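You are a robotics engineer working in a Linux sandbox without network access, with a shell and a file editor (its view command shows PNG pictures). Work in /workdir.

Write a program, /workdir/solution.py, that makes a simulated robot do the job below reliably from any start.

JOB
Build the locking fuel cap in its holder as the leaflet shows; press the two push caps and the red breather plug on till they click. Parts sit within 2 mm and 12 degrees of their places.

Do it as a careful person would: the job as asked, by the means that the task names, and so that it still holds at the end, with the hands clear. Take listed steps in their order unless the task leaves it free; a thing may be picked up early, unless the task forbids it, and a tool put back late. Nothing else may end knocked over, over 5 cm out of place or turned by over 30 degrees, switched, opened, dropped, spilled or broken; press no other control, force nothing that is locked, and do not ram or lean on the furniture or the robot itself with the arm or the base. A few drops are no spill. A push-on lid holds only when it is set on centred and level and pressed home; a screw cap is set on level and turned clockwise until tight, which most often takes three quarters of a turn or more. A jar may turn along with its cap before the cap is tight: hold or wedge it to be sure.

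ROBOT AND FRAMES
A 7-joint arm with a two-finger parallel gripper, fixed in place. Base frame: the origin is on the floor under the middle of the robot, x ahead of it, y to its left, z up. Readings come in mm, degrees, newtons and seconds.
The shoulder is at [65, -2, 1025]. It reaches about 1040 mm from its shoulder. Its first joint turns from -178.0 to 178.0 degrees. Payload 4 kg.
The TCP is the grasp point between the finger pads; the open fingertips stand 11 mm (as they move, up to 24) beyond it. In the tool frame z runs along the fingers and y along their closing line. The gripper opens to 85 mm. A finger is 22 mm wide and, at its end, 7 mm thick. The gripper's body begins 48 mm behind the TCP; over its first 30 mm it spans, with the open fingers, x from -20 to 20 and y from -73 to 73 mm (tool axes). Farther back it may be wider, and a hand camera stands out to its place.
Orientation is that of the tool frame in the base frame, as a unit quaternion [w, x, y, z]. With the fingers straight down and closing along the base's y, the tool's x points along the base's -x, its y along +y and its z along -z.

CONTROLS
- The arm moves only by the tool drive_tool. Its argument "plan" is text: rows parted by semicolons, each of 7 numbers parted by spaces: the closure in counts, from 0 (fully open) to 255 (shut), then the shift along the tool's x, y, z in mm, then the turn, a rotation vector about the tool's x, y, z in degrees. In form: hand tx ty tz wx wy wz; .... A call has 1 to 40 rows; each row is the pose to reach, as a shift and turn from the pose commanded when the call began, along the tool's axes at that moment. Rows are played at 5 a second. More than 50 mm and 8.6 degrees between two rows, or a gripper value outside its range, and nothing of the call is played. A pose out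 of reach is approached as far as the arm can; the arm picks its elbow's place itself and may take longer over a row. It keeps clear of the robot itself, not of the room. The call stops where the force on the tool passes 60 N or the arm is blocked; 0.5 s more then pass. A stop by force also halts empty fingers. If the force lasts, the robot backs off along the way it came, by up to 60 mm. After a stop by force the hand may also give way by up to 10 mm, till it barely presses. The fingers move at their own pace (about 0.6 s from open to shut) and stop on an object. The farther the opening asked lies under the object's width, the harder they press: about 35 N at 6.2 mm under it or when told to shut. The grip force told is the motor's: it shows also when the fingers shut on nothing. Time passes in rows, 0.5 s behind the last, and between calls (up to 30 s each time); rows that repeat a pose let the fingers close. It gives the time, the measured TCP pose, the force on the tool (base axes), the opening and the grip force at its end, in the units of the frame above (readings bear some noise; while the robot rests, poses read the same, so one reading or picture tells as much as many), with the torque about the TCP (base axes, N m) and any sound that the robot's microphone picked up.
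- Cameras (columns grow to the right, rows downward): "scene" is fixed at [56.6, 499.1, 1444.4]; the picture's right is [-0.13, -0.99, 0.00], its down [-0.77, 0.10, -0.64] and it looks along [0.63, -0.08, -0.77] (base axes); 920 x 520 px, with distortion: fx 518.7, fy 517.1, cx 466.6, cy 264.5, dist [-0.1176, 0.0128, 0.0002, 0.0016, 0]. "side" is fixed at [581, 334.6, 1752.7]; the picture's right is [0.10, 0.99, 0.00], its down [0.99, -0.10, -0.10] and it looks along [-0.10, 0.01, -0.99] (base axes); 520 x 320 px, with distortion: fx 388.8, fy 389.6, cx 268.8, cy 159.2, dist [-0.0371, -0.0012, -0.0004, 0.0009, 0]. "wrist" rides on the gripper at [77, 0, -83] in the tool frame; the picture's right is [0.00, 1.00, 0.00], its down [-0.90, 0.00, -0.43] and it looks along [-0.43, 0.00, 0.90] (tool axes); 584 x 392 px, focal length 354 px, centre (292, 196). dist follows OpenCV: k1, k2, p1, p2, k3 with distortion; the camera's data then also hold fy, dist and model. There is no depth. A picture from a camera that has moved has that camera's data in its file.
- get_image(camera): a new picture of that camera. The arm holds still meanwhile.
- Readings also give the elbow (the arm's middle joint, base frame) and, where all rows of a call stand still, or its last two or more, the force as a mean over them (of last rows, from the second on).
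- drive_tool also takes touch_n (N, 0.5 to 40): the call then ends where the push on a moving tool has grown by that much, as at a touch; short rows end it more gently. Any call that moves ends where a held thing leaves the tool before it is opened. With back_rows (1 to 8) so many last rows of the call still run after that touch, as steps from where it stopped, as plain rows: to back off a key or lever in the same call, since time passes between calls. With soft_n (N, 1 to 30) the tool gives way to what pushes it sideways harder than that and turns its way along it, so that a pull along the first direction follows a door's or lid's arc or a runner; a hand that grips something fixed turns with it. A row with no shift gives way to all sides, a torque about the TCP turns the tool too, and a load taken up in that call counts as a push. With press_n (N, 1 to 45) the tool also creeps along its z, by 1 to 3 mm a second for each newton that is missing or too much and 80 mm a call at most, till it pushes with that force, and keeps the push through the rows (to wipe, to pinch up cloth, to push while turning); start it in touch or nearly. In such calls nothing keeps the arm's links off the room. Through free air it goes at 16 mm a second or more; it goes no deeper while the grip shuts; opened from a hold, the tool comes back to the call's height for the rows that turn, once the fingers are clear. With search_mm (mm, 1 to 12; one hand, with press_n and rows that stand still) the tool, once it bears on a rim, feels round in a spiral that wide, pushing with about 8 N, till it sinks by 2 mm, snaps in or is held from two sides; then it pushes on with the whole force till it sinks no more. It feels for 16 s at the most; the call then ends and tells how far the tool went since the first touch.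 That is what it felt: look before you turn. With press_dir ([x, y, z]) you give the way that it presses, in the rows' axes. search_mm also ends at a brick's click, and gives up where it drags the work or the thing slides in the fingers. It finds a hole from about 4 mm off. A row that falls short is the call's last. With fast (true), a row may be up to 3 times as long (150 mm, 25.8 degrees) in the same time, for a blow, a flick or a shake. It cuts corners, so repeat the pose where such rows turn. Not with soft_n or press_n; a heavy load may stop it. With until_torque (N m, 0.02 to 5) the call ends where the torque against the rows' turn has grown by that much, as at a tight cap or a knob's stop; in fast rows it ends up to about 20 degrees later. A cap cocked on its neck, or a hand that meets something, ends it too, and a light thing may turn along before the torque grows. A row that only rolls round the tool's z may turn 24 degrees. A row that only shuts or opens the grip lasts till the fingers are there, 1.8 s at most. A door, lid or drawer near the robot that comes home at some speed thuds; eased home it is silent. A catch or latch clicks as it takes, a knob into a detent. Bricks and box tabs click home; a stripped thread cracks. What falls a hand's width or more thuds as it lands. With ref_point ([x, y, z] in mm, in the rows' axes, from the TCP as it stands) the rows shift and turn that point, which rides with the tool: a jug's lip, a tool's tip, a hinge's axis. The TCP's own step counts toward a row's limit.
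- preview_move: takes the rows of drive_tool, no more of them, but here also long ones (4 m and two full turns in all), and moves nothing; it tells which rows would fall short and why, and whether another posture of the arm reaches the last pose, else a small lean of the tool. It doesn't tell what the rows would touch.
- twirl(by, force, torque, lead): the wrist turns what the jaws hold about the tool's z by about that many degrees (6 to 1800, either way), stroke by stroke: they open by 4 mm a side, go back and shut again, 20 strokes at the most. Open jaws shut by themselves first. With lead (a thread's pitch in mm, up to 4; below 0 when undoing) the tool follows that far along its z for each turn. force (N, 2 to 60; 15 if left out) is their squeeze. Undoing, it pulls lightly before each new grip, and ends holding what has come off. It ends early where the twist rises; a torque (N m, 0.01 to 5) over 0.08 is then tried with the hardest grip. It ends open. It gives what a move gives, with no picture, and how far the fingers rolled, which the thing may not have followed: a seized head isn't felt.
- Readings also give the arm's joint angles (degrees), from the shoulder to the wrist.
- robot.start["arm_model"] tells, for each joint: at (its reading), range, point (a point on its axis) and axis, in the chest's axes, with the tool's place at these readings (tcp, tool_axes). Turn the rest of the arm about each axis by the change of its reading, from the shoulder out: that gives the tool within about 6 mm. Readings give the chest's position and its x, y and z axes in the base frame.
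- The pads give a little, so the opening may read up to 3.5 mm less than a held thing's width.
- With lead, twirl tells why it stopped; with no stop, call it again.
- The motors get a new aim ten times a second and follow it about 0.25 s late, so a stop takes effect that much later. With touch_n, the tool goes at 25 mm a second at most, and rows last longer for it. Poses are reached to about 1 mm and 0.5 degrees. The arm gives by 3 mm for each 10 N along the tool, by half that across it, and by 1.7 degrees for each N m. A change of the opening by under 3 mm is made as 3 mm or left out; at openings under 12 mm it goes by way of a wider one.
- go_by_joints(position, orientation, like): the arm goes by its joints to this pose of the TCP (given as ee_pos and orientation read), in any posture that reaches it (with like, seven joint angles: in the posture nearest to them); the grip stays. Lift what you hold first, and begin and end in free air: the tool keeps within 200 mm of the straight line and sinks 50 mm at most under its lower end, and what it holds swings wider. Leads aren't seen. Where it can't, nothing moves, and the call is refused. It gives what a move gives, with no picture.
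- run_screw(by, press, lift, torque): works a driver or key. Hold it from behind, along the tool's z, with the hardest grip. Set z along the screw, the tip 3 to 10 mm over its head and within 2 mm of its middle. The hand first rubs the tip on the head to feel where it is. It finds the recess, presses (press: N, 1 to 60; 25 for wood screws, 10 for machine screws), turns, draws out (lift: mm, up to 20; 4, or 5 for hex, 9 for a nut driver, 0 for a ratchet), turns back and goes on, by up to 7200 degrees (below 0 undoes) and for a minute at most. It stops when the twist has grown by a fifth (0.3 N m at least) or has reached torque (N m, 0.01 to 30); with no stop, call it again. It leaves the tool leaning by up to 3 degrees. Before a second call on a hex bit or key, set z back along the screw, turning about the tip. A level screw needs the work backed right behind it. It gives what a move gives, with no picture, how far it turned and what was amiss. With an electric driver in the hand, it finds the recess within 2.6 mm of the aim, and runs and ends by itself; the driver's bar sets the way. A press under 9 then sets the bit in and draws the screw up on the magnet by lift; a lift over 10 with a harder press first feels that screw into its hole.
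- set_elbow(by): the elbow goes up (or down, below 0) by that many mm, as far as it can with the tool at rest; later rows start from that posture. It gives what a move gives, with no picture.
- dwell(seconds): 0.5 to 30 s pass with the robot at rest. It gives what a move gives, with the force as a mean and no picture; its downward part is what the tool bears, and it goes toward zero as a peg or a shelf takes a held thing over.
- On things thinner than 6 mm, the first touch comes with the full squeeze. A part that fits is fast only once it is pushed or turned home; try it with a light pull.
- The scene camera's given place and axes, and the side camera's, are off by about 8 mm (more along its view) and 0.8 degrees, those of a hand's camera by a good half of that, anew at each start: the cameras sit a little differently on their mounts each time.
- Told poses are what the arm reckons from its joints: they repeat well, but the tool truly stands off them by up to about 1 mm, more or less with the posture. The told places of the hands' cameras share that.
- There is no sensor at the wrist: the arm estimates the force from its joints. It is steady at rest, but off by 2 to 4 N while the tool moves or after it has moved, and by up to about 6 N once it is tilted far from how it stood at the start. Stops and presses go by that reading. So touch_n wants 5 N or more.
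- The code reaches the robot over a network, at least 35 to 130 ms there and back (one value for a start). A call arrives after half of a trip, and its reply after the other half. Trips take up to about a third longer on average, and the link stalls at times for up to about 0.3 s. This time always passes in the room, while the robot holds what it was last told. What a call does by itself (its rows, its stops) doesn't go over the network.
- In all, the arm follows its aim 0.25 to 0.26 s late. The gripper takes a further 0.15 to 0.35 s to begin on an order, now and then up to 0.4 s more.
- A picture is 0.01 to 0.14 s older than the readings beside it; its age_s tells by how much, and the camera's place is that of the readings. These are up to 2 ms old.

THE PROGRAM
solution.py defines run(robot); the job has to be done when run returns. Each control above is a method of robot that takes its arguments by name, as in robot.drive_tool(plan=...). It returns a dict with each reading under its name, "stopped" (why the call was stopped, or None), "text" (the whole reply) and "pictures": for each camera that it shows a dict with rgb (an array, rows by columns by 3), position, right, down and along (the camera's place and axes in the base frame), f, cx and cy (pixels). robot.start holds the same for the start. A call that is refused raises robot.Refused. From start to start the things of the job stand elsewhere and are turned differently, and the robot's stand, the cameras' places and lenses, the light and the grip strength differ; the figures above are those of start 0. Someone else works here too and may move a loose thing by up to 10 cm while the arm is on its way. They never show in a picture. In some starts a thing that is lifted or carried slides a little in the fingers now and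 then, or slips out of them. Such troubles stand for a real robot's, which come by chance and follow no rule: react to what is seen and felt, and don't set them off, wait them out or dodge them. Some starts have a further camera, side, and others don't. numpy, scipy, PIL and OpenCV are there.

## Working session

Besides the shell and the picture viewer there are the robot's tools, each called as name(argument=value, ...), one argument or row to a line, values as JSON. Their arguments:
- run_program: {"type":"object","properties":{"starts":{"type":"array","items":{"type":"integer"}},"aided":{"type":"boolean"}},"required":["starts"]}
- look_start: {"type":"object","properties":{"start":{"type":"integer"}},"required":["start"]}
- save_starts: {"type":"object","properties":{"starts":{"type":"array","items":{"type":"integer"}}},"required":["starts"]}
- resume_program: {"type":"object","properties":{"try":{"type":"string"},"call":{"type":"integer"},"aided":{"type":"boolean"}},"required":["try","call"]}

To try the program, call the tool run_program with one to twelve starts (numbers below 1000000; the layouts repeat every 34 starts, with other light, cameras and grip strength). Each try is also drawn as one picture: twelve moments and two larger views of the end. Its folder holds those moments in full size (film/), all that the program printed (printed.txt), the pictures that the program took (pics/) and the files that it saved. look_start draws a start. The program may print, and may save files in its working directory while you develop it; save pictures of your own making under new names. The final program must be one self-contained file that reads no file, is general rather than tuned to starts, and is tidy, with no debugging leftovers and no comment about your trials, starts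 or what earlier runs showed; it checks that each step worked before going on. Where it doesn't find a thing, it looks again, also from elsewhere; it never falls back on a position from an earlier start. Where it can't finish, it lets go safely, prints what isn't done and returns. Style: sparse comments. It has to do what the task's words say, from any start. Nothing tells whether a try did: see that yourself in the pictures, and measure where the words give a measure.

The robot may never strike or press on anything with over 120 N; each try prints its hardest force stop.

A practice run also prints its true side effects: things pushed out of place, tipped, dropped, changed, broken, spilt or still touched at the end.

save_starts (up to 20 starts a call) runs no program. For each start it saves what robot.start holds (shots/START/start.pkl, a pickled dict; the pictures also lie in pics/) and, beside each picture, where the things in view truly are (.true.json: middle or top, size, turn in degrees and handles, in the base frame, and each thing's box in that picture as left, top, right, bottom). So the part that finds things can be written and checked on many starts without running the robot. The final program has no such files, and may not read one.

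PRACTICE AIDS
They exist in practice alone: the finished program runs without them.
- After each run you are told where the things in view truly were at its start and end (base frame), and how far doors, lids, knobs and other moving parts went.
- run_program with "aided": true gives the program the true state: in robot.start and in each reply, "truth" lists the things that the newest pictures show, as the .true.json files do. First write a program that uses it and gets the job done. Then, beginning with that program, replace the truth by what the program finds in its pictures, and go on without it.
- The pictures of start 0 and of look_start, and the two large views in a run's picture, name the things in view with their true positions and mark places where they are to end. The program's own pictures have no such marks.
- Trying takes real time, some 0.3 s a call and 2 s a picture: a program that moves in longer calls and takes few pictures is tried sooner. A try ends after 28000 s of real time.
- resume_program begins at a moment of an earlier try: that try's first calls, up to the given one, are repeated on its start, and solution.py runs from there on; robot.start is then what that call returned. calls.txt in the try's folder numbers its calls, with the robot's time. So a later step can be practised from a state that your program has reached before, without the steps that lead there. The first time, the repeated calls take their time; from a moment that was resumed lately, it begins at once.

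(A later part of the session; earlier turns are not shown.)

```bash
cd /workdir && cat src/g_scene.py src/h_hand.py
```

```text
class Part:
    def __init__(self, kind, T, score=0.0):
        self.kind, self.T, self.score = kind, T, score

    @property
    def middle(self):
        return apply(self.T, self.kind.middle)

    @property
    def points(self):
        return apply(self.T, self.kind.hull)

    @property
    def tilt(self):
        return angle_between(self.T[:3, 2], Z)


class Block:
    """An obstacle: the upright convex prism round some points."""

    def __init__(self, points, T=np.eye(4)):
        points = apply(T, points)
        self.ways = apply(spin(Z, yaw_of(T)), circle(1, 0, 24))[:, :2].T
        self.reach, self.top = (points[:, :2] @ self.ways).max(0), points[:, 2].max()

    def rise(self, points, margin):
        near = (points[:, :2] @ self.ways - self.reach).max(1) < margin
        return (self.top - points[near, 2]).max(initial=-np.inf)


class Chart:
    """The views' colours laid out on a level plane round the holder."""
    CELL, CELLS = 3.0, 400

    def __init__(self, views, scene, height):
        steps = (np.arange(self.CELLS) - self.CELLS // 2) * self.CELL
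        self.points = np.dstack([*np.meshgrid(steps, steps), np.full((self.CELLS,) * 2, height)]) + scene.holder[:3, 3]
        self.tones, nearest = np.full(self.points.shape, np.nan), np.full(self.points.shape[:2], np.inf)
        for view in views:
            seen, tones = view.tones(self.points)
            on_bench = norm(tones[:, :2] - scene.bench_tint) < 0.08
            if on_bench.any():
                distance = norm(self.points[seen] - view.eye)
                tones = tones - np.r_[scene.white, np.median(tones[on_bench, 2])]
                self.tones[seen] = np.where((distance < nearest[seen])[:, None], tones, self.tones[seen])
                nearest[seen] = np.minimum(distance, nearest[seen])

    def match(self, mask, stamp, yaws):
        """The pose at which a stamp, a function of x and y, agrees best with the mask."""
        signs = np.where(np.isnan(self.tones[..., 0]), 0, mask * 2 - 1).astype(np.float32)
        y, x = np.mgrid[-78:79, -78:79] * self.CELL
        found = []
        for yaw in yaws:
            c, s = np.cos(np.radians(yaw)), np.sin(np.radians(yaw))
            kernel = stamp(c * x + s * y, c * y - s * x)
            kernel = np.where(kernel > 0, 0.5 / (kernel > 0).sum(), 0.5 * kernel / (kernel < 0).sum())
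            _, score, _, (col, row) = cv2.minMaxLoc(cv2.filter2D(signs, -1, kernel, borderType=cv2.BORDER_CONSTANT))
            found.append((score, pose(self.points[row, col], Z * yaw)))
        return max(found, key=lambda item: item[0])


def board_stamp(x, y):
    out = np.maximum(abs(x), abs(y)) - 95
    return np.where(abs(out) < 18, -np.sign(out), 0)


def leaflet_stamp(x, y):
    out = np.maximum(-x, abs(y) - 210)
    return np.where((out < 15) & (x < 15), -np.sign(out), 0)


class Scene:
    """What stands on the bench."""

    def __init__(self, holder, views):
        self.holder, self.bench = holder, holder[2, 3]
        self.white, self.bench_tint = (np.median(np.vstack([view.tones(apply(holder, ring))[1] for view in views]), 0)[:2]
                                       for ring in (circle(42, 16.7, 40), circle(90, 0, 40)))
        self.leaflet, self.outline, self.furniture, self.loose, self.decoys = None, None, [], [], []
        self.flats = [(holder, (61, 45), PLATE_TOP)]
        self.shell, self.assembly = holder @ shift(z=PLATE_TOP), [(SHELL, np.eye(4))]

    @property
    def built(self):
        return [(HOLDER, self.holder)] + [(shape, self.shell @ T) for shape, T in self.assembly]

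    def screens(self, part):
        """What may hide some of this part."""
        near = [other for other in self.loose if other is not part and norm(other.middle - part.middle) < 80]
        return [(other.kind.shape, other.T) for other in near] + self.built * int(norm(part.middle - self.shell[:3, 3]) < 110)

    def find_furniture(self, views):
        """The bench's outline, the leaflet and the boards."""
        chart = Chart(views, self, 0)
        tint, light = chart.tones[..., :2], chart.tones[..., 2]
        bare = (norm(tint + self.white - self.bench_tint) < 0.07) & (abs(light) < 0.4)
        bare = cv2.morphologyEx(bare.astype(np.uint8), cv2.MORPH_OPEN, np.ones((9, 9))) > 0
        self.outline = cv2.convexHull(chart.points[bare][:, :2].astype(np.float32))
        away = round(heading(self.holder[:3, 3]))
        score, T = chart.match((norm(tint) < 0.09) & (light > 0.05), leaflet_stamp, range(away - 90, away + 90))
        self.leaflet = T if score > 0.3 else None
        chart = Chart(views, self, BOARD_TOP)
        wood, self.flats = norm(chart.tones[..., :2] - WOOD) < 0.13, self.flats[:1]
        for _ in range(2):
            score, T = chart.match(wood, board_stamp, np.arange(0, 90, 1.5))
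            if score > 0.4:
                T, _ = fit(views, BOARD, moved(T, -BOARD_TOP * Z), (2, 2, 0.01, 0.01, 0.01, 1))
                self.flats.append((T, (95, 95), BOARD_TOP))
                wood &= abs(apply(inv(T), chart.points)[..., :2]).max(-1) > 100
        self.furniture = [Block(np.c_[CORNERS * half, np.full(4, top)], T) for T, half, top in self.flats]
        self.furniture.append(Block(circle(44, 20.5, 24), self.holder))
        self.furniture += [Block(circle(4.2, 10.8) + (*at, 0), self.holder) for at in BOLTS]
        for z in range(0, 265, 24) if self.leaflet is not None else ():
            self.furniture.append(Block([(x, y, z + 24) for x in (z * 139 / 265, 190) for y in (-225, 225)], self.leaflet))

    def obstacles(self, but=None):
        """A function that tells how far points must rise to pass, by a margin, all things but this part."""
        towers = ((21.6, 19, 0), (10.1, 26, 0), (2, 46, POST), (2, 46, -POST))
        blocks = self.furniture + [Block(circle(r, top, 24) + y * Y, self.shell) for r, top, y in towers]
        blocks += [Block(shape.lines[:, :3], T) for shape, T in self.built[2:]]
        blocks += [Block(part.kind.hull, part.T) for part in self.loose if part is not but]
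        return lambda points, margin: max(self.bench - points[:, 2].min(), *(b.rise(points, margin) for b in blocks))

    def note(self, part):
        """Lists a loose part, and the pedestal if it lies on one."""
        self.loose.append(part)
        if part.kind.large and part.tilt < 3 and abs(part.T[2, 3] - self.bench - PEDESTAL_TOP) < 1:
            tiers = [(15, 0)] if part.kind.radius < 22 else [(25.4, 0), (21, 2.5)]
            self.furniture += [Block(circle(r, top, 24), part.T) for r, top in tiers]

    def inside(self, at):
        """How far this place lies from the bench's edge."""
        return cv2.pointPolygonTest(self.outline, (float(at[0]), float(at[1])), True)

    def ground(self, at):
        """The height of the flat top at this place."""
        return self.bench + max([top * (abs(apply(inv(T), at)[:2]) < half).all() for T, half, top in self.flats])

    def levels(self, at, kind):
        """The heights at which a part might rest at about this place."""
        if kind.large and any(norm(abs(apply(inv(T), at)[:2]) - 50) < 14 for T, _, _ in self.flats[1:]):
            return [self.bench + PEDESTAL_TOP]
        return sorted({self.ground(at + step) for step in circle(11, 0, 8)})

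    def likeness(self, views, kind, T):
        """How well the colour at this pose suits the kind, from 0 to 1; 0 where the work leaves no room for it."""
        found = []
        if self.over_shell(T[:3, 3]):
            points = apply(T, np.vstack([kind.hull[::4], kind.core])) + 1.2 * Z
            if np.any([shape.holds(apply(inv(P), points)) for shape, P in self.built], 0).mean() > 0.12:
                return 0.0
        for view in views:
            inner = view.tones(apply(T, kind.core))[1]
            outer = view.tones(apply(T, kind.middle) + circle(kind.radius + 7, 0))[1]
            if len(inner) > 7 and len(outer) > 3:
                found.append(kind.likeness(np.median(inner, 0) - np.r_[self.white, np.median(outer[:, 2])]))
        return np.mean(found) if found else 0.0

    def has_colour(self, view, kind, at):
        """Whether anything close to this point has the kind's colour."""
        disc = np.vstack([circle(r, kind.core[0, 2]) for r in norm(kind.core[0, :2]) + np.arange(-3, 4, 1.5)])
        inner, outer = view.tones(at + disc)[1], view.tones(at + circle(kind.radius + 9, 0))[1]
        return len(outer) > 3 and (kind.likeness(inner - np.r_[self.white, np.median(outer[:, 2])]) > 0.5).sum() > 6

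    def recognise(self, views, kind, at, radius, others=(), enough=1.0):
        """The resting pose near this point on a flat top that suits the views best."""
        best = Part(kind, pose(at))
        for poses in kind.resting_poses(at):
            for suits, T in search(views[0], kind.shape, poses, radius, others)[:2]:
                twin = any(shape is kind.shape and norm((P - T)[:3, 3]) < 8 for shape, P in others)
                if suits > 0.15 and not twin and self.likeness(views, kind, T) > 0.2:
                    T, agreement = fit(views, kind.shape, T, (2, 2, 0.01, 0.01, 0.01, 6 if poses[1:] else 0.01), others)
                    best = max(best, Part(kind, T, agreement * self.likeness(views, kind, T)), key=lambda part: part.score)
            if best.score > enough:
                break
        return best

    def seeds(self, views, large):
        """Places where the views from straight above show a round or a small thing."""
        found, screens = [], [(LEAFLET, self.leaflet)] if self.leaflet is not None else []
        bolts = apply(self.holder, np.c_[BOLTS, np.full(4, PLATE_TOP)])
        for view in views:
            scale = view.f / (view.eye[2] - self.bench - 15)
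            if large:
                pixels = peaks(np.max([roundness(view, [r * scale]) for r in (20.6, 21.5, 22.5)], 0), 20 * scale, 0.5)
            else:
                pixels = peaks(busyness(view, 6 * scale), 14 * scale, 0.27)
            for pixel in pixels:
                at = view.at_height(pixel, self.ground(view.at_height(pixel, self.bench + 15)) + 8)
                plain = norm(view.project(bolts) - pixel).min() > 7 * scale and 48 < norm(at - self.holder[:3, 3]) < 540
                if plain and self.inside(at) > 12 and view.shows(at + circle(8, 0), screens).all():
                    found.append((norm(at - view.eye), at))
        places = []
        for _, at in sorted(found, key=lambda item: item[0]):
            if all(norm(at - other) > 8 for other in places):
                places.append(at)
        return places

    def find_parts(self, views, wanted):
        """Adds the wanted kinds of parts, one for each entry, as far as the views show them. Gives the rest."""
        wanted, seeds = list(wanted), {large: self.seeds(views, large) for large in (True, False)}
        for kinds in ((PLATE, GASKET, SPRING, BODY, COVER), (PLUG, LATCH, CAM, CAP), (BARREL,)):
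            found = []
            for at in seeds[kinds[0].large]:
                near = sorted((view for view in views if view.shows(at + circle(12, 0)).all()),
                              key=lambda view: norm(view.eye - at))[:2]
                for z in self.levels(at, kinds[0]) if near and not self.taken(at, 4) else ():
                    place = near[0].at_height(near[0].project(at), z + 8) - 8 * Z
                    found += [self.recognise(near, kind, place, 8, enough=0.55) for kind in kinds
                              if kind in wanted and self.has_colour(near[0], kind, place)]
            for part in sorted(found, key=lambda part: -self.credit(part)):
                if self.credit(part) > 0.15 and part.kind in wanted and not self.taken(part.middle, part.kind.radius - 2):
                    wanted.remove(part.kind)
                    self.loose.append(part)
        return wanted

    def credit(self, part):
        """A find's score, lessened at a board's corner and where a close look showed nothing before."""
        corners = np.vstack([apply(T, np.c_[CORNERS * half, np.full(4, top)]) for T, half, top in self.flats])
        doubts = sum(kind is part.kind and norm((at - part.middle)[:2]) < 12 for kind, at in self.decoys)
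        return part.score * 0.4 ** doubts * (0.6 if norm((corners - part.middle)[:, :2]).min() < 11 else 1)

    def taken(self, at, radius, but=None):
        return any(norm((part.middle - at)[:2]) < part.kind.radius + radius for part in self.loose if part is not but)

    def examine(self, views, part):
        """The part as two close views show it: on a flat top in any attitude, or leaning on something."""
        kind, others, radius = part.kind, self.screens(part), 18
        levels = {*self.levels(part.middle, kind), *(self.ground(part.middle + step) for step in circle(20, 0, 8))}
        if self.over_shell(part.middle):
            levels, radius = self.shell[2, 3] + np.arange(0, 50, 5), 40
        best = max((self.recognise(views, kind, np.r_[part.middle[:2], z], radius, others) for z in levels),
                   key=lambda found: found.score)
        if best.score > 0.85 or best.score < 0.12:
            return best
        leaning = self.free_fit(views, best, range(-8, 13, 4), others)
        apart = angle_between(leaning.T[:3, 2], best.T[:3, 2]) > 4 or abs(leaning.middle[2] - best.middle[2]) > 1.5
        return leaning if apart and leaning.score > best.score + 0.07 else best

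    def examine_seat(self, views, kind, seat, depth):
        """The part as it shows on its way into this seat."""
        self.measure_shell(views, [(kind.shape, self.shell @ seat)])
        slack = (1, 1, 1.5, 2, 2, 3 if kind.period else 0.01)
        fits = [fit(views, kind.shape, self.shell @ seat @ shift(z=z), slack, self.built) for z in np.arange(0, depth + 2, 3)]
        T, agreement = max(fits, key=lambda item: item[1] - 0.005 * item[0][2, 3])
        return Part(kind, T, agreement * (kind.mark is None or self.colour_share(views, T, *kind.mark) > 0.15))

    def colour_share(self, views, T, points, tint):
        """The share of these points of a part that show this tint."""
        tints = np.vstack([view.tones(apply(T, points))[1][:, :2] for view in views]) - self.white
        return (tints @ tint > 0.45 * tint @ tint).sum() / max(len(tints), 1)

    def over_shell(self, at):
        return norm((at - self.shell[:3, 3])[:2]) < 46

    def free_fit(self, views, part, rises, others, radius=12):
        """The part's pose where it may be tipped any way and stand higher by one of the rises."""
        kind, found = part.kind, []
        tips = [Z * 0] + [way * angle for angle in (11, 22) for way in circle(1, 0, 8)]
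        poses = [pose(part.middle + Z * rise, tip) @ moved(part.T, -part.middle) for rise in rises for tip in tips]
        for score, T in search(views[0], kind.shape, poses, radius, others)[:30]:
            found += [(score + second, T) for second, _ in search(views[1], kind.shape, [T], 2, others)]
        slack = (2, 2, 2, 5, 5, 5 if kind.period else 0.01)
        fits = [fit(views, kind.shape, T, slack, others, T[:3, :3], WIDE) for _, T in sorted(found, key=lambda item: -item[0])[:4]]
        return max((Part(kind, T, agreement * self.likeness(views, kind, T)) for T, agreement in fits),
                   key=lambda fitted: fitted.score, default=Part(kind, part.T))

    def measure_shell(self, views, others=()):
        """Sets the views right on the holder, then measures the shell, which has some play in it."""
        for view in views:
            T, _ = fit([view], HOLDER, self.holder, (0.7, 0.7, 0.2, 0.05, 0.05, 0.2), [*self.built[1:], *others])
            view.cam, view.tool = (self.holder @ inv(T) @ P for P in (view.cam, view.tool))
        group = Group(self.assembly)
        seen = [(view, view.edges(group, self.shell, others)) for view in views]
        turned = max((self.shell @ spin(Z, turn) for turn in range(-20, 21, 2)),
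                     key=lambda T: sum(view.agreement(lines, T) for view, lines in seen))
        fits = [fit(views, group, T, (0.5, 0.5, 0.01, 0.01, 0.01, 2), others) for T in (self.shell, turned)]
        self.shell = fits[int(fits[1][1] > fits[0][1] + 0.01)][0]

    def shell_in(self, view, others):
        """Where the shell is by this view alone."""
        whole = Group([(shape, inv(self.shell) @ T) for shape, T in self.built])
        return fit([view], whole, self.shell, (0.7, 0.7, 0.2, 0.01, 0.01, 0.2), others)


class Trouble(Exception):
    """Something didn't go as planned, and may be tried again."""


class Failure(Exception):
    """The job can't go on."""


def fingertips_at(yaw, tilt, along, width):
    """The tool pose that puts the fingertips' edge, that far along it, on the origin."""
    return spin(Z, yaw) @ DOWN @ spin(Y, tilt) @ shift(-along, 0, -fingertip(width))


class Grasp:
    """The tool's pose T on a part whose pose is frame. The part is put down with the tool tilted by swing."""

    def __init__(self, kind, frame, T, width, give, cost, swing=0, floor=0):
        self.kind, self.frame, self.T, self.width, self.floor = kind, frame, T, width, floor
        self.give, self.cost, self.swing, self.opening = give, cost, swing, OPEN

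    @property
    def held(self):
        return inv(self.T) @ self.frame


def standing_grasps(part, grips, offsets=(0,)):
    """Grasps on a part that stands or leans. A tilted hand takes it near the fingertips' lower corner."""
    for grip in grips:
        turns = [0] if part.kind.period else range(0, 360 if grip.offset else 180, 15)
        frames = [part.T @ spin(Z, turn) for turn in turns]
        ways = [(tilt, np.clip(-tilt / 2, -6, 6)) for tilt in grip.tilts if tilt] + [(0, along) for along in offsets]
        for frame, yaw, (tilt, along) in itertools.product(frames, grip.yaws, ways):
            T = frame @ pose((grip.offset, 0, grip.low), Y * grip.roll) @ fingertips_at(yaw, tilt, along, grip.width)
            cost = (abs(tilt) or abs(along) * 2) + abs(wrap(yaw - grip.yaws[0], 180)) / 10
            yield Grasp(part.kind, frame, T, grip.width, grip.high - grip.low, cost + grip.roll, floor=grip.floor)


def righting_grasps(part):
    """Grasps for a quarter turn that stands a lying part up, or lays an upturned one down."""
    kind, ground = part.kind, part.points[:, 2].min()
    if part.tilt > 135:
        yaws = [heading(part.T[:3, 0]) + 180] if kind.period else range(0, 360, 15)
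        at, ways = np.r_[part.middle[:2], ground + 4], itertools.product(yaws, [-3.5], (-20, -10, 0))
    else:
        at = np.r_[apply(part.T, np.minimum(kind.middle, 10))[:2], ground + 2.5]
        ways = itertools.product([heading(part.T[:3, 2]) + 180], [-5.5], (-15, -10, -5, 0))
    for yaw, along, tilt in ways:
        width = np.ptp(part.points @ apply(spin(Z, yaw), Y))
        for final in (70, 65):
            T = moved(fingertips_at(yaw, tilt, along, width), at)
            yield Grasp(kind, part.T, T, width, 2.5, 90 - final + tilt, final - tilt)


class Hand:
    """Plans free poses and ways for the hand among the things on the bench."""

    def __init__(self, arm, eye, scene):
        self.arm, self.eye, self.scene, self.failed = arm, eye, scene, []

    def awkwardness(self, T):
        spare, bend, roll = self.arm.posture(T)
        return abs(roll - self.arm.posture(self.arm.aim)[2]) / 60 + abs(roll) / 40 + abs(bend - 70) / 15 + 100 / max(spare, 5)

    def travel(self, goal, load=np.zeros((0, 3))):
        """Goes to the pose over all things, with the points of a load in the tool's frame."""
        arm, rise, routes = self.arm, self.scene.obstacles(), []
        points, direct = np.vstack([hand_points(arm.width), load]), [arm.aim] + arm.line(arm.aim, goal, 40)
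        floor = self.scene.bench + (20 if len(load) else 46)
        for inward in (0, 30, 70, 120, 200):
            bulge = inward * np.sqrt(abs(np.sin(np.linspace(0, np.pi, len(direct)))))
            rows = [moved(T, -arm.outward(T[:3, 3]) * by) for T, by in zip(direct, bulge)]
            needs = [max(rise(p, 15) + 8, floor - p[:, 2].min(), 0) for p in (apply(T, points) for T in rows)]
            rows = [moved(T, Z * max(needs[max(k - 1, 0):k + 2])) for k, T in enumerate(rows)]
            routes.append((sum(not arm.reaches(T, 3) for T in rows) * 100 + max(needs) + inward / 5, rows))
        if not arm.follow(min(routes, key=lambda route: route[0])[1] + [goal]):
            raise Trouble("the arm was stopped on its way")

    def look_twice(self, at):
        """Two close views of this point: from above, then more from another side."""
        self.arm.grip(OPEN)
        rise, points, options, views = self.scene.obstacles(), hand_points(OPEN), [], []
        for lean, tilt, yaw in itertools.product((0, 15, 30, 45), (0, -20), range(0, 360, 30)):
            for distance in (155, 185, 230):
                T = self.eye.viewpoint(at, distance, yaw, tilt, np.cross(self.arm.outward(at), Z) * lean)
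                if self.arm.reaches(T, 15) and rise(apply(T, points), 12) < -12:
                    options.append((T, (T @ self.eye.mount)[:3, 2], distance / 5 + lean / 10))
                    break
        for steep in (25, 45):
            def cost(option):
                T, way, base = option
                apart = min([angle_between(way, view.cam[:3, 2]) for view in views] + [45])
                return base + abs(angle_between(way, -Z) - steep) / 2 - apart + self.awkwardness(T)
            if not options:
                raise Trouble("there is no free place to look from")
            self.travel(min(options, key=cost)[0])
            views.append(self.eye.look())
        return views

    def feasible(self, part, grasps):
        """Those of the grasps that are in reach and free, raised and opened to suit, the easiest first."""
        rise, found = self.scene.obstacles(but=part), []
        for grasp in grasps:
            if not (self.arm.reaches(grasp.T) and self.arm.reaches(moved(grasp.T, 50 * Z), 4)):
                continue
            # On a thin part the fingertips scrape the ground, or they would ride over it.
            air, options = -0.6 if part.kind.height < 3 else 0.5, []
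            for risk, gap, margin in ((0, 14, 7), (3, 14, 3), (12, 10, 2), (30, 6, 1)):
                points = np.vstack([hand_points(grasp.width), hand_points(grasp.width + gap)])
                lift = max(rise(apply(grasp.T, points), margin) + air, 0)
                if lift <= grasp.give:
                    options.append((risk + 20 * lift / grasp.give, lift, gap))
                if not lift:
                    break
            if options:
                cost, lift, gap = min(options)
                grasp.T, grasp.opening, grasp.give = moved(grasp.T, Z * lift), grasp.width + gap, grasp.give - lift
                failures = sum(norm((T - grasp.T)[:3, 3]) < 10 and abs(T[:3, 1] @ grasp.T[:3, 1]) > 0.9 for T in self.failed)
                grasp.cost += cost + self.awkwardness(grasp.T) + 25 * failures
                found.append(grasp)
        return sorted(found, key=lambda grasp: grasp.cost)

    def seat_for(self, grasp, seats):
        """The easiest of these equal seats, in the shell's frame, for a part held so; None if there is none."""
        rise, points, found = self.scene.obstacles(), hand_points(grasp.width + 5), []
        for seat in seats:
            T = self.scene.shell @ seat @ inv(grasp.held)
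            above = moved(T, 60 * Z)
            if self.arm.reaches(T) and self.arm.reaches(above) and rise(apply(above, points), 8) < 5:
                found.append((self.awkwardness(T), seat))
        return min(found, key=lambda item: item[0], default=(0, None))[1]

    def landing(self, grasp, part=None):
        """A free tool pose that puts the part down on the bare bench; None if there is none."""
        scene, kind, attitude = self.scene, grasp.kind, grasp.T @ spin(Y, grasp.swing)
        if not grasp.swing:
            attitude = inv(grasp.held)
        rise, points = scene.obstacles(but=part), np.vstack([hand_points(grasp.width), hand_points(grasp.width + 14)])
        spots = [np.r_[self.arm.base[:2] + way[:2] * out, scene.bench] for way in circle(1, 0, 150) for out in range(420, 670, 20)]
        spots = [at for at in spots if scene.inside(at) > kind.radius + 40 and rise(at[None], kind.radius + 35) <= 0]
        for at in sorted(spots, key=lambda at: norm(at - self.arm.now[:3, 3]) + abs(norm((at - self.arm.base)[:2]) - 550))[:60]:
            found = []
            for yaw in range(0, 360, 15):
                T = moved(kind.grounded(spin(Z, yaw) @ attitude @ grasp.held), at) @ inv(grasp.held)
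                lift = max(rise(apply(T, points), 12), 0)
                if lift < (7 if kind.large else 3) and self.arm.reaches(T, 30) and self.arm.reaches(moved(T, 70 * Z)):
                    found.append(moved(T, Z * lift))
            if found:
                return min(found, key=self.awkwardness)
        return None
```

```bash
cd /workdir && cat src/i_job.py
```

```text
class Job:
    def __init__(self, robot):
        self.arm = Arm(robot)
        self.eye = Eye(self.arm)
        self.scene = self.hand = self.grasp = None
        self.todo, self.play, self.presses = list(STEPS), {}, 0

    def overhead(self, azimuth, out=585):
        """A view straight down on the bench at this bearing and distance from the shoulder."""
        at = self.arm.base + apply(spin(Z, azimuth), (out, 0, 105))
        T = self.eye.viewpoint(at, 0, azimuth - 90, angle_between(self.eye.mount[:3, 2], Z))
        if self.hand:
            self.hand.travel(T)
        elif not self.arm.follow([T]):
            raise Trouble("the arm was stopped on its way")
        return self.eye.look()

    def find_holder(self):
        arm = self.arm
        first = np.clip(heading(arm.now[:3, 3] - arm.base), -90, 90)
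        arm.grip(OPEN)
        arm.follow([moved(arm.aim, Z * max(arm.base[2] + 35 - arm.aim[2, 3], 0))])
        arm.unwind(first)
        for offset in (0, 17):
            bearings = [b for b in first + offset + 34 * np.arange(-6, 7) if abs(b) <= 95]
            for azimuth in sorted(bearings, key=lambda b: abs(b - first) + abs(b) / 4):
                holder, score = spot_holder(self.overhead(azimuth))
                if score > 0.5:
                    return holder
        raise Trouble("the holder wasn't found")

    def set_up(self):
        """Finds the holder, calibrates the camera on it and charts the bench."""
        arm, eye, holder = self.arm, self.eye, self.find_holder()
        azimuth = heading(holder[:3, 3] - arm.base)
        side = 1 if heading(arm.now[:3, 3] - arm.base) < azimuth else -1
        survey = [self.overhead(azimuth + 17 * k * side) for k in range(-2, 3)]
        sightings = []

        def sight(view, *doubt):
            T, score = sight_holder(view, holder, *doubt)
            if score > 0.5:
                sightings.append((view, inv(view.cam) @ T))
            return eye.calibrate(sightings, holder)[0] if sightings else holder

        def chart():
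            for view in survey:
                view.cam = view.told @ eye.fault
            self.scene = Scene(holder, survey)
            self.scene.find_furniture(survey)
            self.hand = Hand(arm, eye, self.scene)

        for k in (2, 1, 3):
            holder = sight(survey[k], 24, 4, 20)
        chart()
        close = []
        for distance, yaw, tilt in ((200, -66, 10), (155, -46, 0), (170, -126, 0), (160, -206, 0), (300, -226, 10)):
            T = eye.viewpoint(holder[:3, 3] + 20 * Z, distance, azimuth + yaw, tilt)
            if arm.reaches(T) and self.scene.obstacles()(apply(T, hand_points(OPEN)), 20) < 0:
                self.hand.travel(T)
                close.append(eye.look())
                holder = sight(close[-1], 16, 2, 16)
        if len(sightings) < 4:
            raise Trouble("the camera couldn't be calibrated on the holder")
        holder, _ = eye.calibrate(sightings, holder, eye.sight_fingertips(close))
        chart()
        self.scene.measure_shell([view for view, _ in sightings[-4:]])
        self.scene.find_parts(survey, [step.kind for step in STEPS])

    def search_for(self, kind, near, effort):
        """Looks from above for a part that isn't where it was: nearby at first, then all over the bench."""
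        centre = heading((self.scene.holder[:3, 3] if effort else near) - self.arm.base)
        steps = np.arange(-2, 3) * 17 + 8 * (effort % 2) if effort else (-8, 8)
        self.arm.grip(OPEN)
        views = [self.overhead(centre + step * (1 + effort // 3 / 3), (600, 610, 520)[effort % 3]) for step in steps]
        wanted = [step.kind for step in self.todo]
        for part in self.scene.loose:
            wanted.remove(part.kind)
        self.scene.find_parts(views, [k for k in wanted if effort or k is kind])

    def locate(self, step):
        """The part that was last handled for this step, or another of its kind, measured from close by."""
        scene, kind, near = self.scene, step.kind, self.arm.now[:3, 3]
        for effort in range(7):
            known = [part for part in scene.loose if part.kind is kind]
            if effort == 2 and not known:
                known = [Part(kind, scene.shell @ step.seats[0])]
                scene.loose += known
            if known:
                near, found = known[-1].middle, self.inspect(step, known[-1])
                scene.loose.remove(known[-1])
                if found:
                    scene.note(found)
                    return found
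                scene.decoys.append((kind, near))
            if effort < 6:
                self.search_for(kind, near, effort)
        raise Failure("the %s wasn't found" % kind.name)

    def inspect(self, step, part):
        scene, kind = self.scene, step.kind
        if scene.over_shell(part.middle):
            views = self.hand.look_twice(apply(scene.shell, 25 * Z))
            found = scene.examine_seat(views, kind, self.seats(step)[0], step.depth)
            if found.score > kind.seated and self.gap(step, found) < (7 if step.proud else 1.8):
                return found
            found = scene.examine(views, part)
            return found if found.score > kind.seated + 0.1 else None
        found = scene.examine(self.hand.look_twice(part.middle), part)
        return found if found.score > 0.36 and not scene.taken(found.middle, -2, but=part) else None

    def seats(self, step):
        """The step's seats, shifted by the play of the part that they rest on."""
        return [self.play.get(step.parent, np.eye(4)) @ seat for seat in step.seats]

    def gap(self, step, part):
        """How far the part stands above its seat; endless if it isn't square over it."""
        miss = inv(self.scene.shell @ self.seats(step)[0]) @ part.T
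        turned = abs(wrap(yaw_of(miss), part.kind.period)) if part.kind.period else 0
        return miss[2, 3] if norm(miss[:2, 3]) < 1.7 and part.tilt < 8 and turned < 9 else np.inf

    def take(self, part, grasp):
        """Grips the part, checking its place on the way down, and lifts it."""
        arm, kind = self.arm, part.kind
        slack = (1.5, 1.5, 0.01, 0.01, 0.01, 3 if kind.period or 45 < part.tilt < 135 else 0.01)
        arm.grip(grasp.opening)
        self.hand.travel(moved(grasp.T, 28 * Z))
        for lowered in (False, True):
            T, agreement = fit([self.eye.look()], kind.shape, grasp.frame, slack, self.scene.screens(part))
            if agreement < 0.25 or norm((T - grasp.frame)[:3, 3]) > 3:
                raise Trouble("the %s isn't where it was" % kind.name)
            grasp.T, grasp.frame = T @ inv(grasp.held), T
            if not lowered:
                arm.follow([placed(grasp.T, [*grasp.T[:2, 3], arm.aim[2, 3]])])
                arm.slide(grasp.T[:3, 3] - arm.aim[:3, 3], 5, touch_n=8)
                if arm.now[2, 3] - grasp.T[2, 3] > grasp.give + 1.2:
                    self.hand.failed.append(grasp.T)
                    raise Trouble("the fingers met something beside the %s" % kind.name)
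        if norm((arm.now - grasp.T)[:2, 3]) > 1.2:
            arm.follow([grasp.T])
        arm.grip(grasp.width - 9)
        if abs(arm.width - grasp.width + 1) > 4:
            self.hand.failed.append(grasp.T)
            raise Trouble("the grip on the %s is wrong" % kind.name)
        across = arm.now[:3, 1]
        grasp.T, grasp.frame = arm.now, moved(grasp.frame, across * (across @ (arm.now - grasp.T)[:3, 3]))
        self.grasp = grasp
        self.scene.loose.remove(part)
        if not arm.slide(28 * Z, 8):
            raise Trouble("the %s didn't come up" % kind.name)

    def measure_load(self, view, tolerance):
        """Updates how the part sits in the fingers; a small part that has slid can't be measured well."""
        grasp, kind = self.grasp, self.grasp.kind
        prior, turn = view.tool @ grasp.held, 2 if kind.period else 0.01
        T, agreement = fit([view], kind.shape, prior, (1, 1, 0.01, 0.01, 0.01, turn), axes=prior[:3, :3])
        if agreement < 0.22 or norm((T - prior)[:3, 3]) > tolerance:
            raise Trouble("the %s has moved in the fingers" % kind.name)
        grasp.T, grasp.frame = view.tool, T

    @property
    def load(self):
        return apply(self.grasp.held, self.grasp.kind.hull)

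    def let_go(self, gap):
        self.arm.slide(Z * max(self.arm.now[2, 3] - self.arm.aim[2, 3], 0))
        self.scene.loose.append(Part(self.grasp.kind, self.arm.now @ self.grasp.held))
        self.arm.grip(max(self.grasp.width, 8.5) + gap)
        self.grasp = None
        self.arm.slide(-8 * self.arm.aim[:3, 2], 4)
        self.arm.lift(32)

    def put_down(self):
        """Sets the held part on the bare bench."""
        landing = self.hand.landing(self.grasp)
        if landing is None:
            raise Failure("there is no room to put the %s down" % self.grasp.kind.name)
        self.hand.travel(moved(landing, 18 * Z), self.load)
        self.arm.slide(-19.5 * Z, 2.5, touch_n=7)
        self.let_go(12)

    def relocate(self, part):
        """Moves the part to a free place within easy reach, turning it toward upright. False if it can't be had."""
        grasps = standing_grasps(part, CARRYING_GRIPS[part.kind], (-7, 0, 7)) if part.tilt < 45 else righting_grasps(part)
        for grasp in self.hand.feasible(part, grasps)[:6]:
            if self.hand.landing(grasp, part) is not None:
                self.take(part, grasp)
                self.put_down()
                return True
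        return False

    def make_room(self, part):
        """Moves away a loose part that stands close to this one."""
        scene = self.scene
        for other in sorted(scene.loose, key=lambda other: norm(other.middle - part.middle)):
            if other is not part and norm(other.middle - part.middle) < part.kind.radius + other.kind.radius + 35:
                seen = scene.examine(self.hand.look_twice(other.middle), other)
                other.T = seen.T if seen.score > 0.36 else other.T
                if self.relocate(other):
                    scene.loose.sort(key=lambda loose: loose is part)
                    return
        raise Trouble("the hand can't get at the %s" % part.kind.name)

    def align(self, step, seat):
        """Hovers over the seat until picture and part agree; gives the tool's pose with the part seated."""
        arm, scene, kind = self.arm, self.scene, step.kind
        shell, low = scene.shell, step.depth + 3.5
        for k, height in enumerate((max(50 - seat[2, 3], low), low, low, low)):
            hover = moved(shell @ seat @ inv(self.grasp.held), Z * height)
            if k == 0 and norm((hover - arm.aim)[:2, 3]) > 10:
                self.hand.travel(hover, self.load)
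            elif not arm.follow([hover], 6):
                raise Trouble("the arm was stopped over the shell")
            view = self.eye.look()
            self.measure_load(view, 1.0)
            shell, agreement = scene.shell_in(view, [(kind.shape, self.grasp.frame)])
            if agreement < 0.35:
                raise Trouble("the shell doesn't show as it should")
            goal = shell @ seat @ inv(self.grasp.held)
            if k and norm((goal - hover)[:2, 3]) < 0.3:
                break
        arm.follow([moved(goal, Z * low)], 6)
        return goal

    def insert(self, step, seat):
        arm = self.arm
        for _ in range(3):
            goal = self.align(step, seat)
            lowest = apply(inv(self.scene.shell) @ goal, hand_points(self.grasp.width))[:, 2].min()
            drop = max(self.grasp.floor - lowest, 0)
            arm.slide(Z * (goal[2, 3] + (drop if drop > 1 else -1) - arm.aim[2, 3]), 1.2, touch_n=7)
            down = goal[2, 3] + max(drop, step.proud) + min(step.depth / 3.5, 1.5)
            for how in ({}, {"search_mm": 2}):
                if arm.now[2, 3] > down:
                    arm.push(10, **how)
            if arm.now[2, 3] < down:
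                return self.let_go(4)
            arm.slide(12 * Z, 4)
        raise Trouble("the %s doesn't go in" % step.kind.name)

    def press(self, step):
        """Presses the gasket down with the open fingertips, or a cap or the plug with the shut ones."""
        arm, kind, seat = self.arm, step.kind, self.seats(step)[0]
        width, top = (47, seat[2, 3] + 5) if kind is GASKET else (0, seat[2, 3] + kind.height)
        frame = self.scene.shell @ shift(*seat[:2, 3], top)
        for yaw in (0, 90) if kind is GASKET else (0,):
            poses = [frame @ fingertips_at(yaw + flip, 0, 0, width) for flip in (0, 180)]
            home = min(poses, key=lambda T: self.hand.awkwardness(T) + 100 * (not arm.reaches(T)))
            arm.grip(width)
            self.hand.travel(moved(home, 9 * Z))
            arm.slide(-9 * Z, 2, touch_n=8)
            for force in (18, 30, 42, 45):
                arm.push(force)
                if arm.now[2, 3] - home[2, 3] < 0.8 if kind is GASKET else arm.clicks:
                    break
            arm.lift(45)

    def mount(self, step, part):
        """Takes the part to its seat, or first to a better place if the hand can't do that at once."""
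        for grasp in self.hand.feasible(part, standing_grasps(part, step.grips)) if part.tilt < 45 else ():
            seat = self.hand.seat_for(grasp, self.seats(step))
            if seat is not None:
                self.take(part, grasp)
                self.measure_load(self.eye.look(), 1.5)
                self.arm.clicks = self.presses = 0
                return self.insert(step, seat)
        if not self.relocate(part):
            self.make_room(part)

    def advance(self, step):
        """Looks at the step's part and does what it needs next. True once it is home."""
        part, scene = self.locate(step), self.scene
        gap = self.gap(step, part)
        if gap < 1.8 and (not step.proud or self.presses and (self.arm.clicks or self.presses > 1 or part.kind is GASKET)):
            seat, T = step.seats[0], inv(scene.shell) @ part.T
            turn = wrap(yaw_of(T) - yaw_of(seat), 180)
            self.play[step.kind] = pose(np.r_[np.clip((T - seat)[:2, 3], -0.35, 0.35), 0], Z * np.clip(turn, -3, 3))
            scene.assembly.append((step.kind.shape, pose((*T[:2, 3], seat[2, 3]), Z * yaw_of(T))))
            scene.loose.remove(part)
            return True
        if step.proud and gap < step.proud + 2.6 and self.presses < 3:
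            self.presses += 1
            self.press(step)
        else:
            self.mount(step, part)
        return False

    def recover(self):
        """Rises clear. What the fingers still hold is put down; what they lost is sought under them."""
        arm, grasp = self.arm, self.grasp
        if not grasp:
            arm.grip(max(arm.width, 9) + 4)
        arm.lift(30)
        if grasp:
            T = arm.now @ grasp.held
            if arm.width > grasp.width - 5:
                return self.put_down()
            self.scene.loose.append(Part(grasp.kind, pose((*T[:2, 3], self.scene.ground(T[:3, 3])))))
            self.grasp = None

    def build(self):
        self.set_up()
        while self.todo:
            step, troubled, self.presses, self.arm.clicks = self.todo[0], False, 0, 0
            for _ in range(24):
                try:
                    if troubled:
                        self.recover()
                    troubled = False
                    if self.advance(step):
                        break
                except Trouble as trouble:
                    print("Trying again, as %s." % trouble)
                    troubled = True
            else:
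                raise Failure("the %s couldn't be fitted" % step.kind.name)
            self.todo.pop(0)
        self.arm.lift(60)

    def give_up(self):
        """Leaves nothing in the fingers and the hand clear of the work."""
        try:
            self.recover()
        except (Trouble, Failure):
            self.arm.slide(-300 * Z, 4, touch_n=7)
            self.let_go(12)
        self.arm.lift(60)


def run(robot):
    job = Job(robot)
    try:
        job.build()
        print("The fuel cap is built.")
    except (Trouble, Failure, robot.Refused) as trouble:
        print("Stopped, as %s. Not fitted: %s." % (trouble, ", ".join(step.kind.name for step in job.todo)))
        job.give_up()
```

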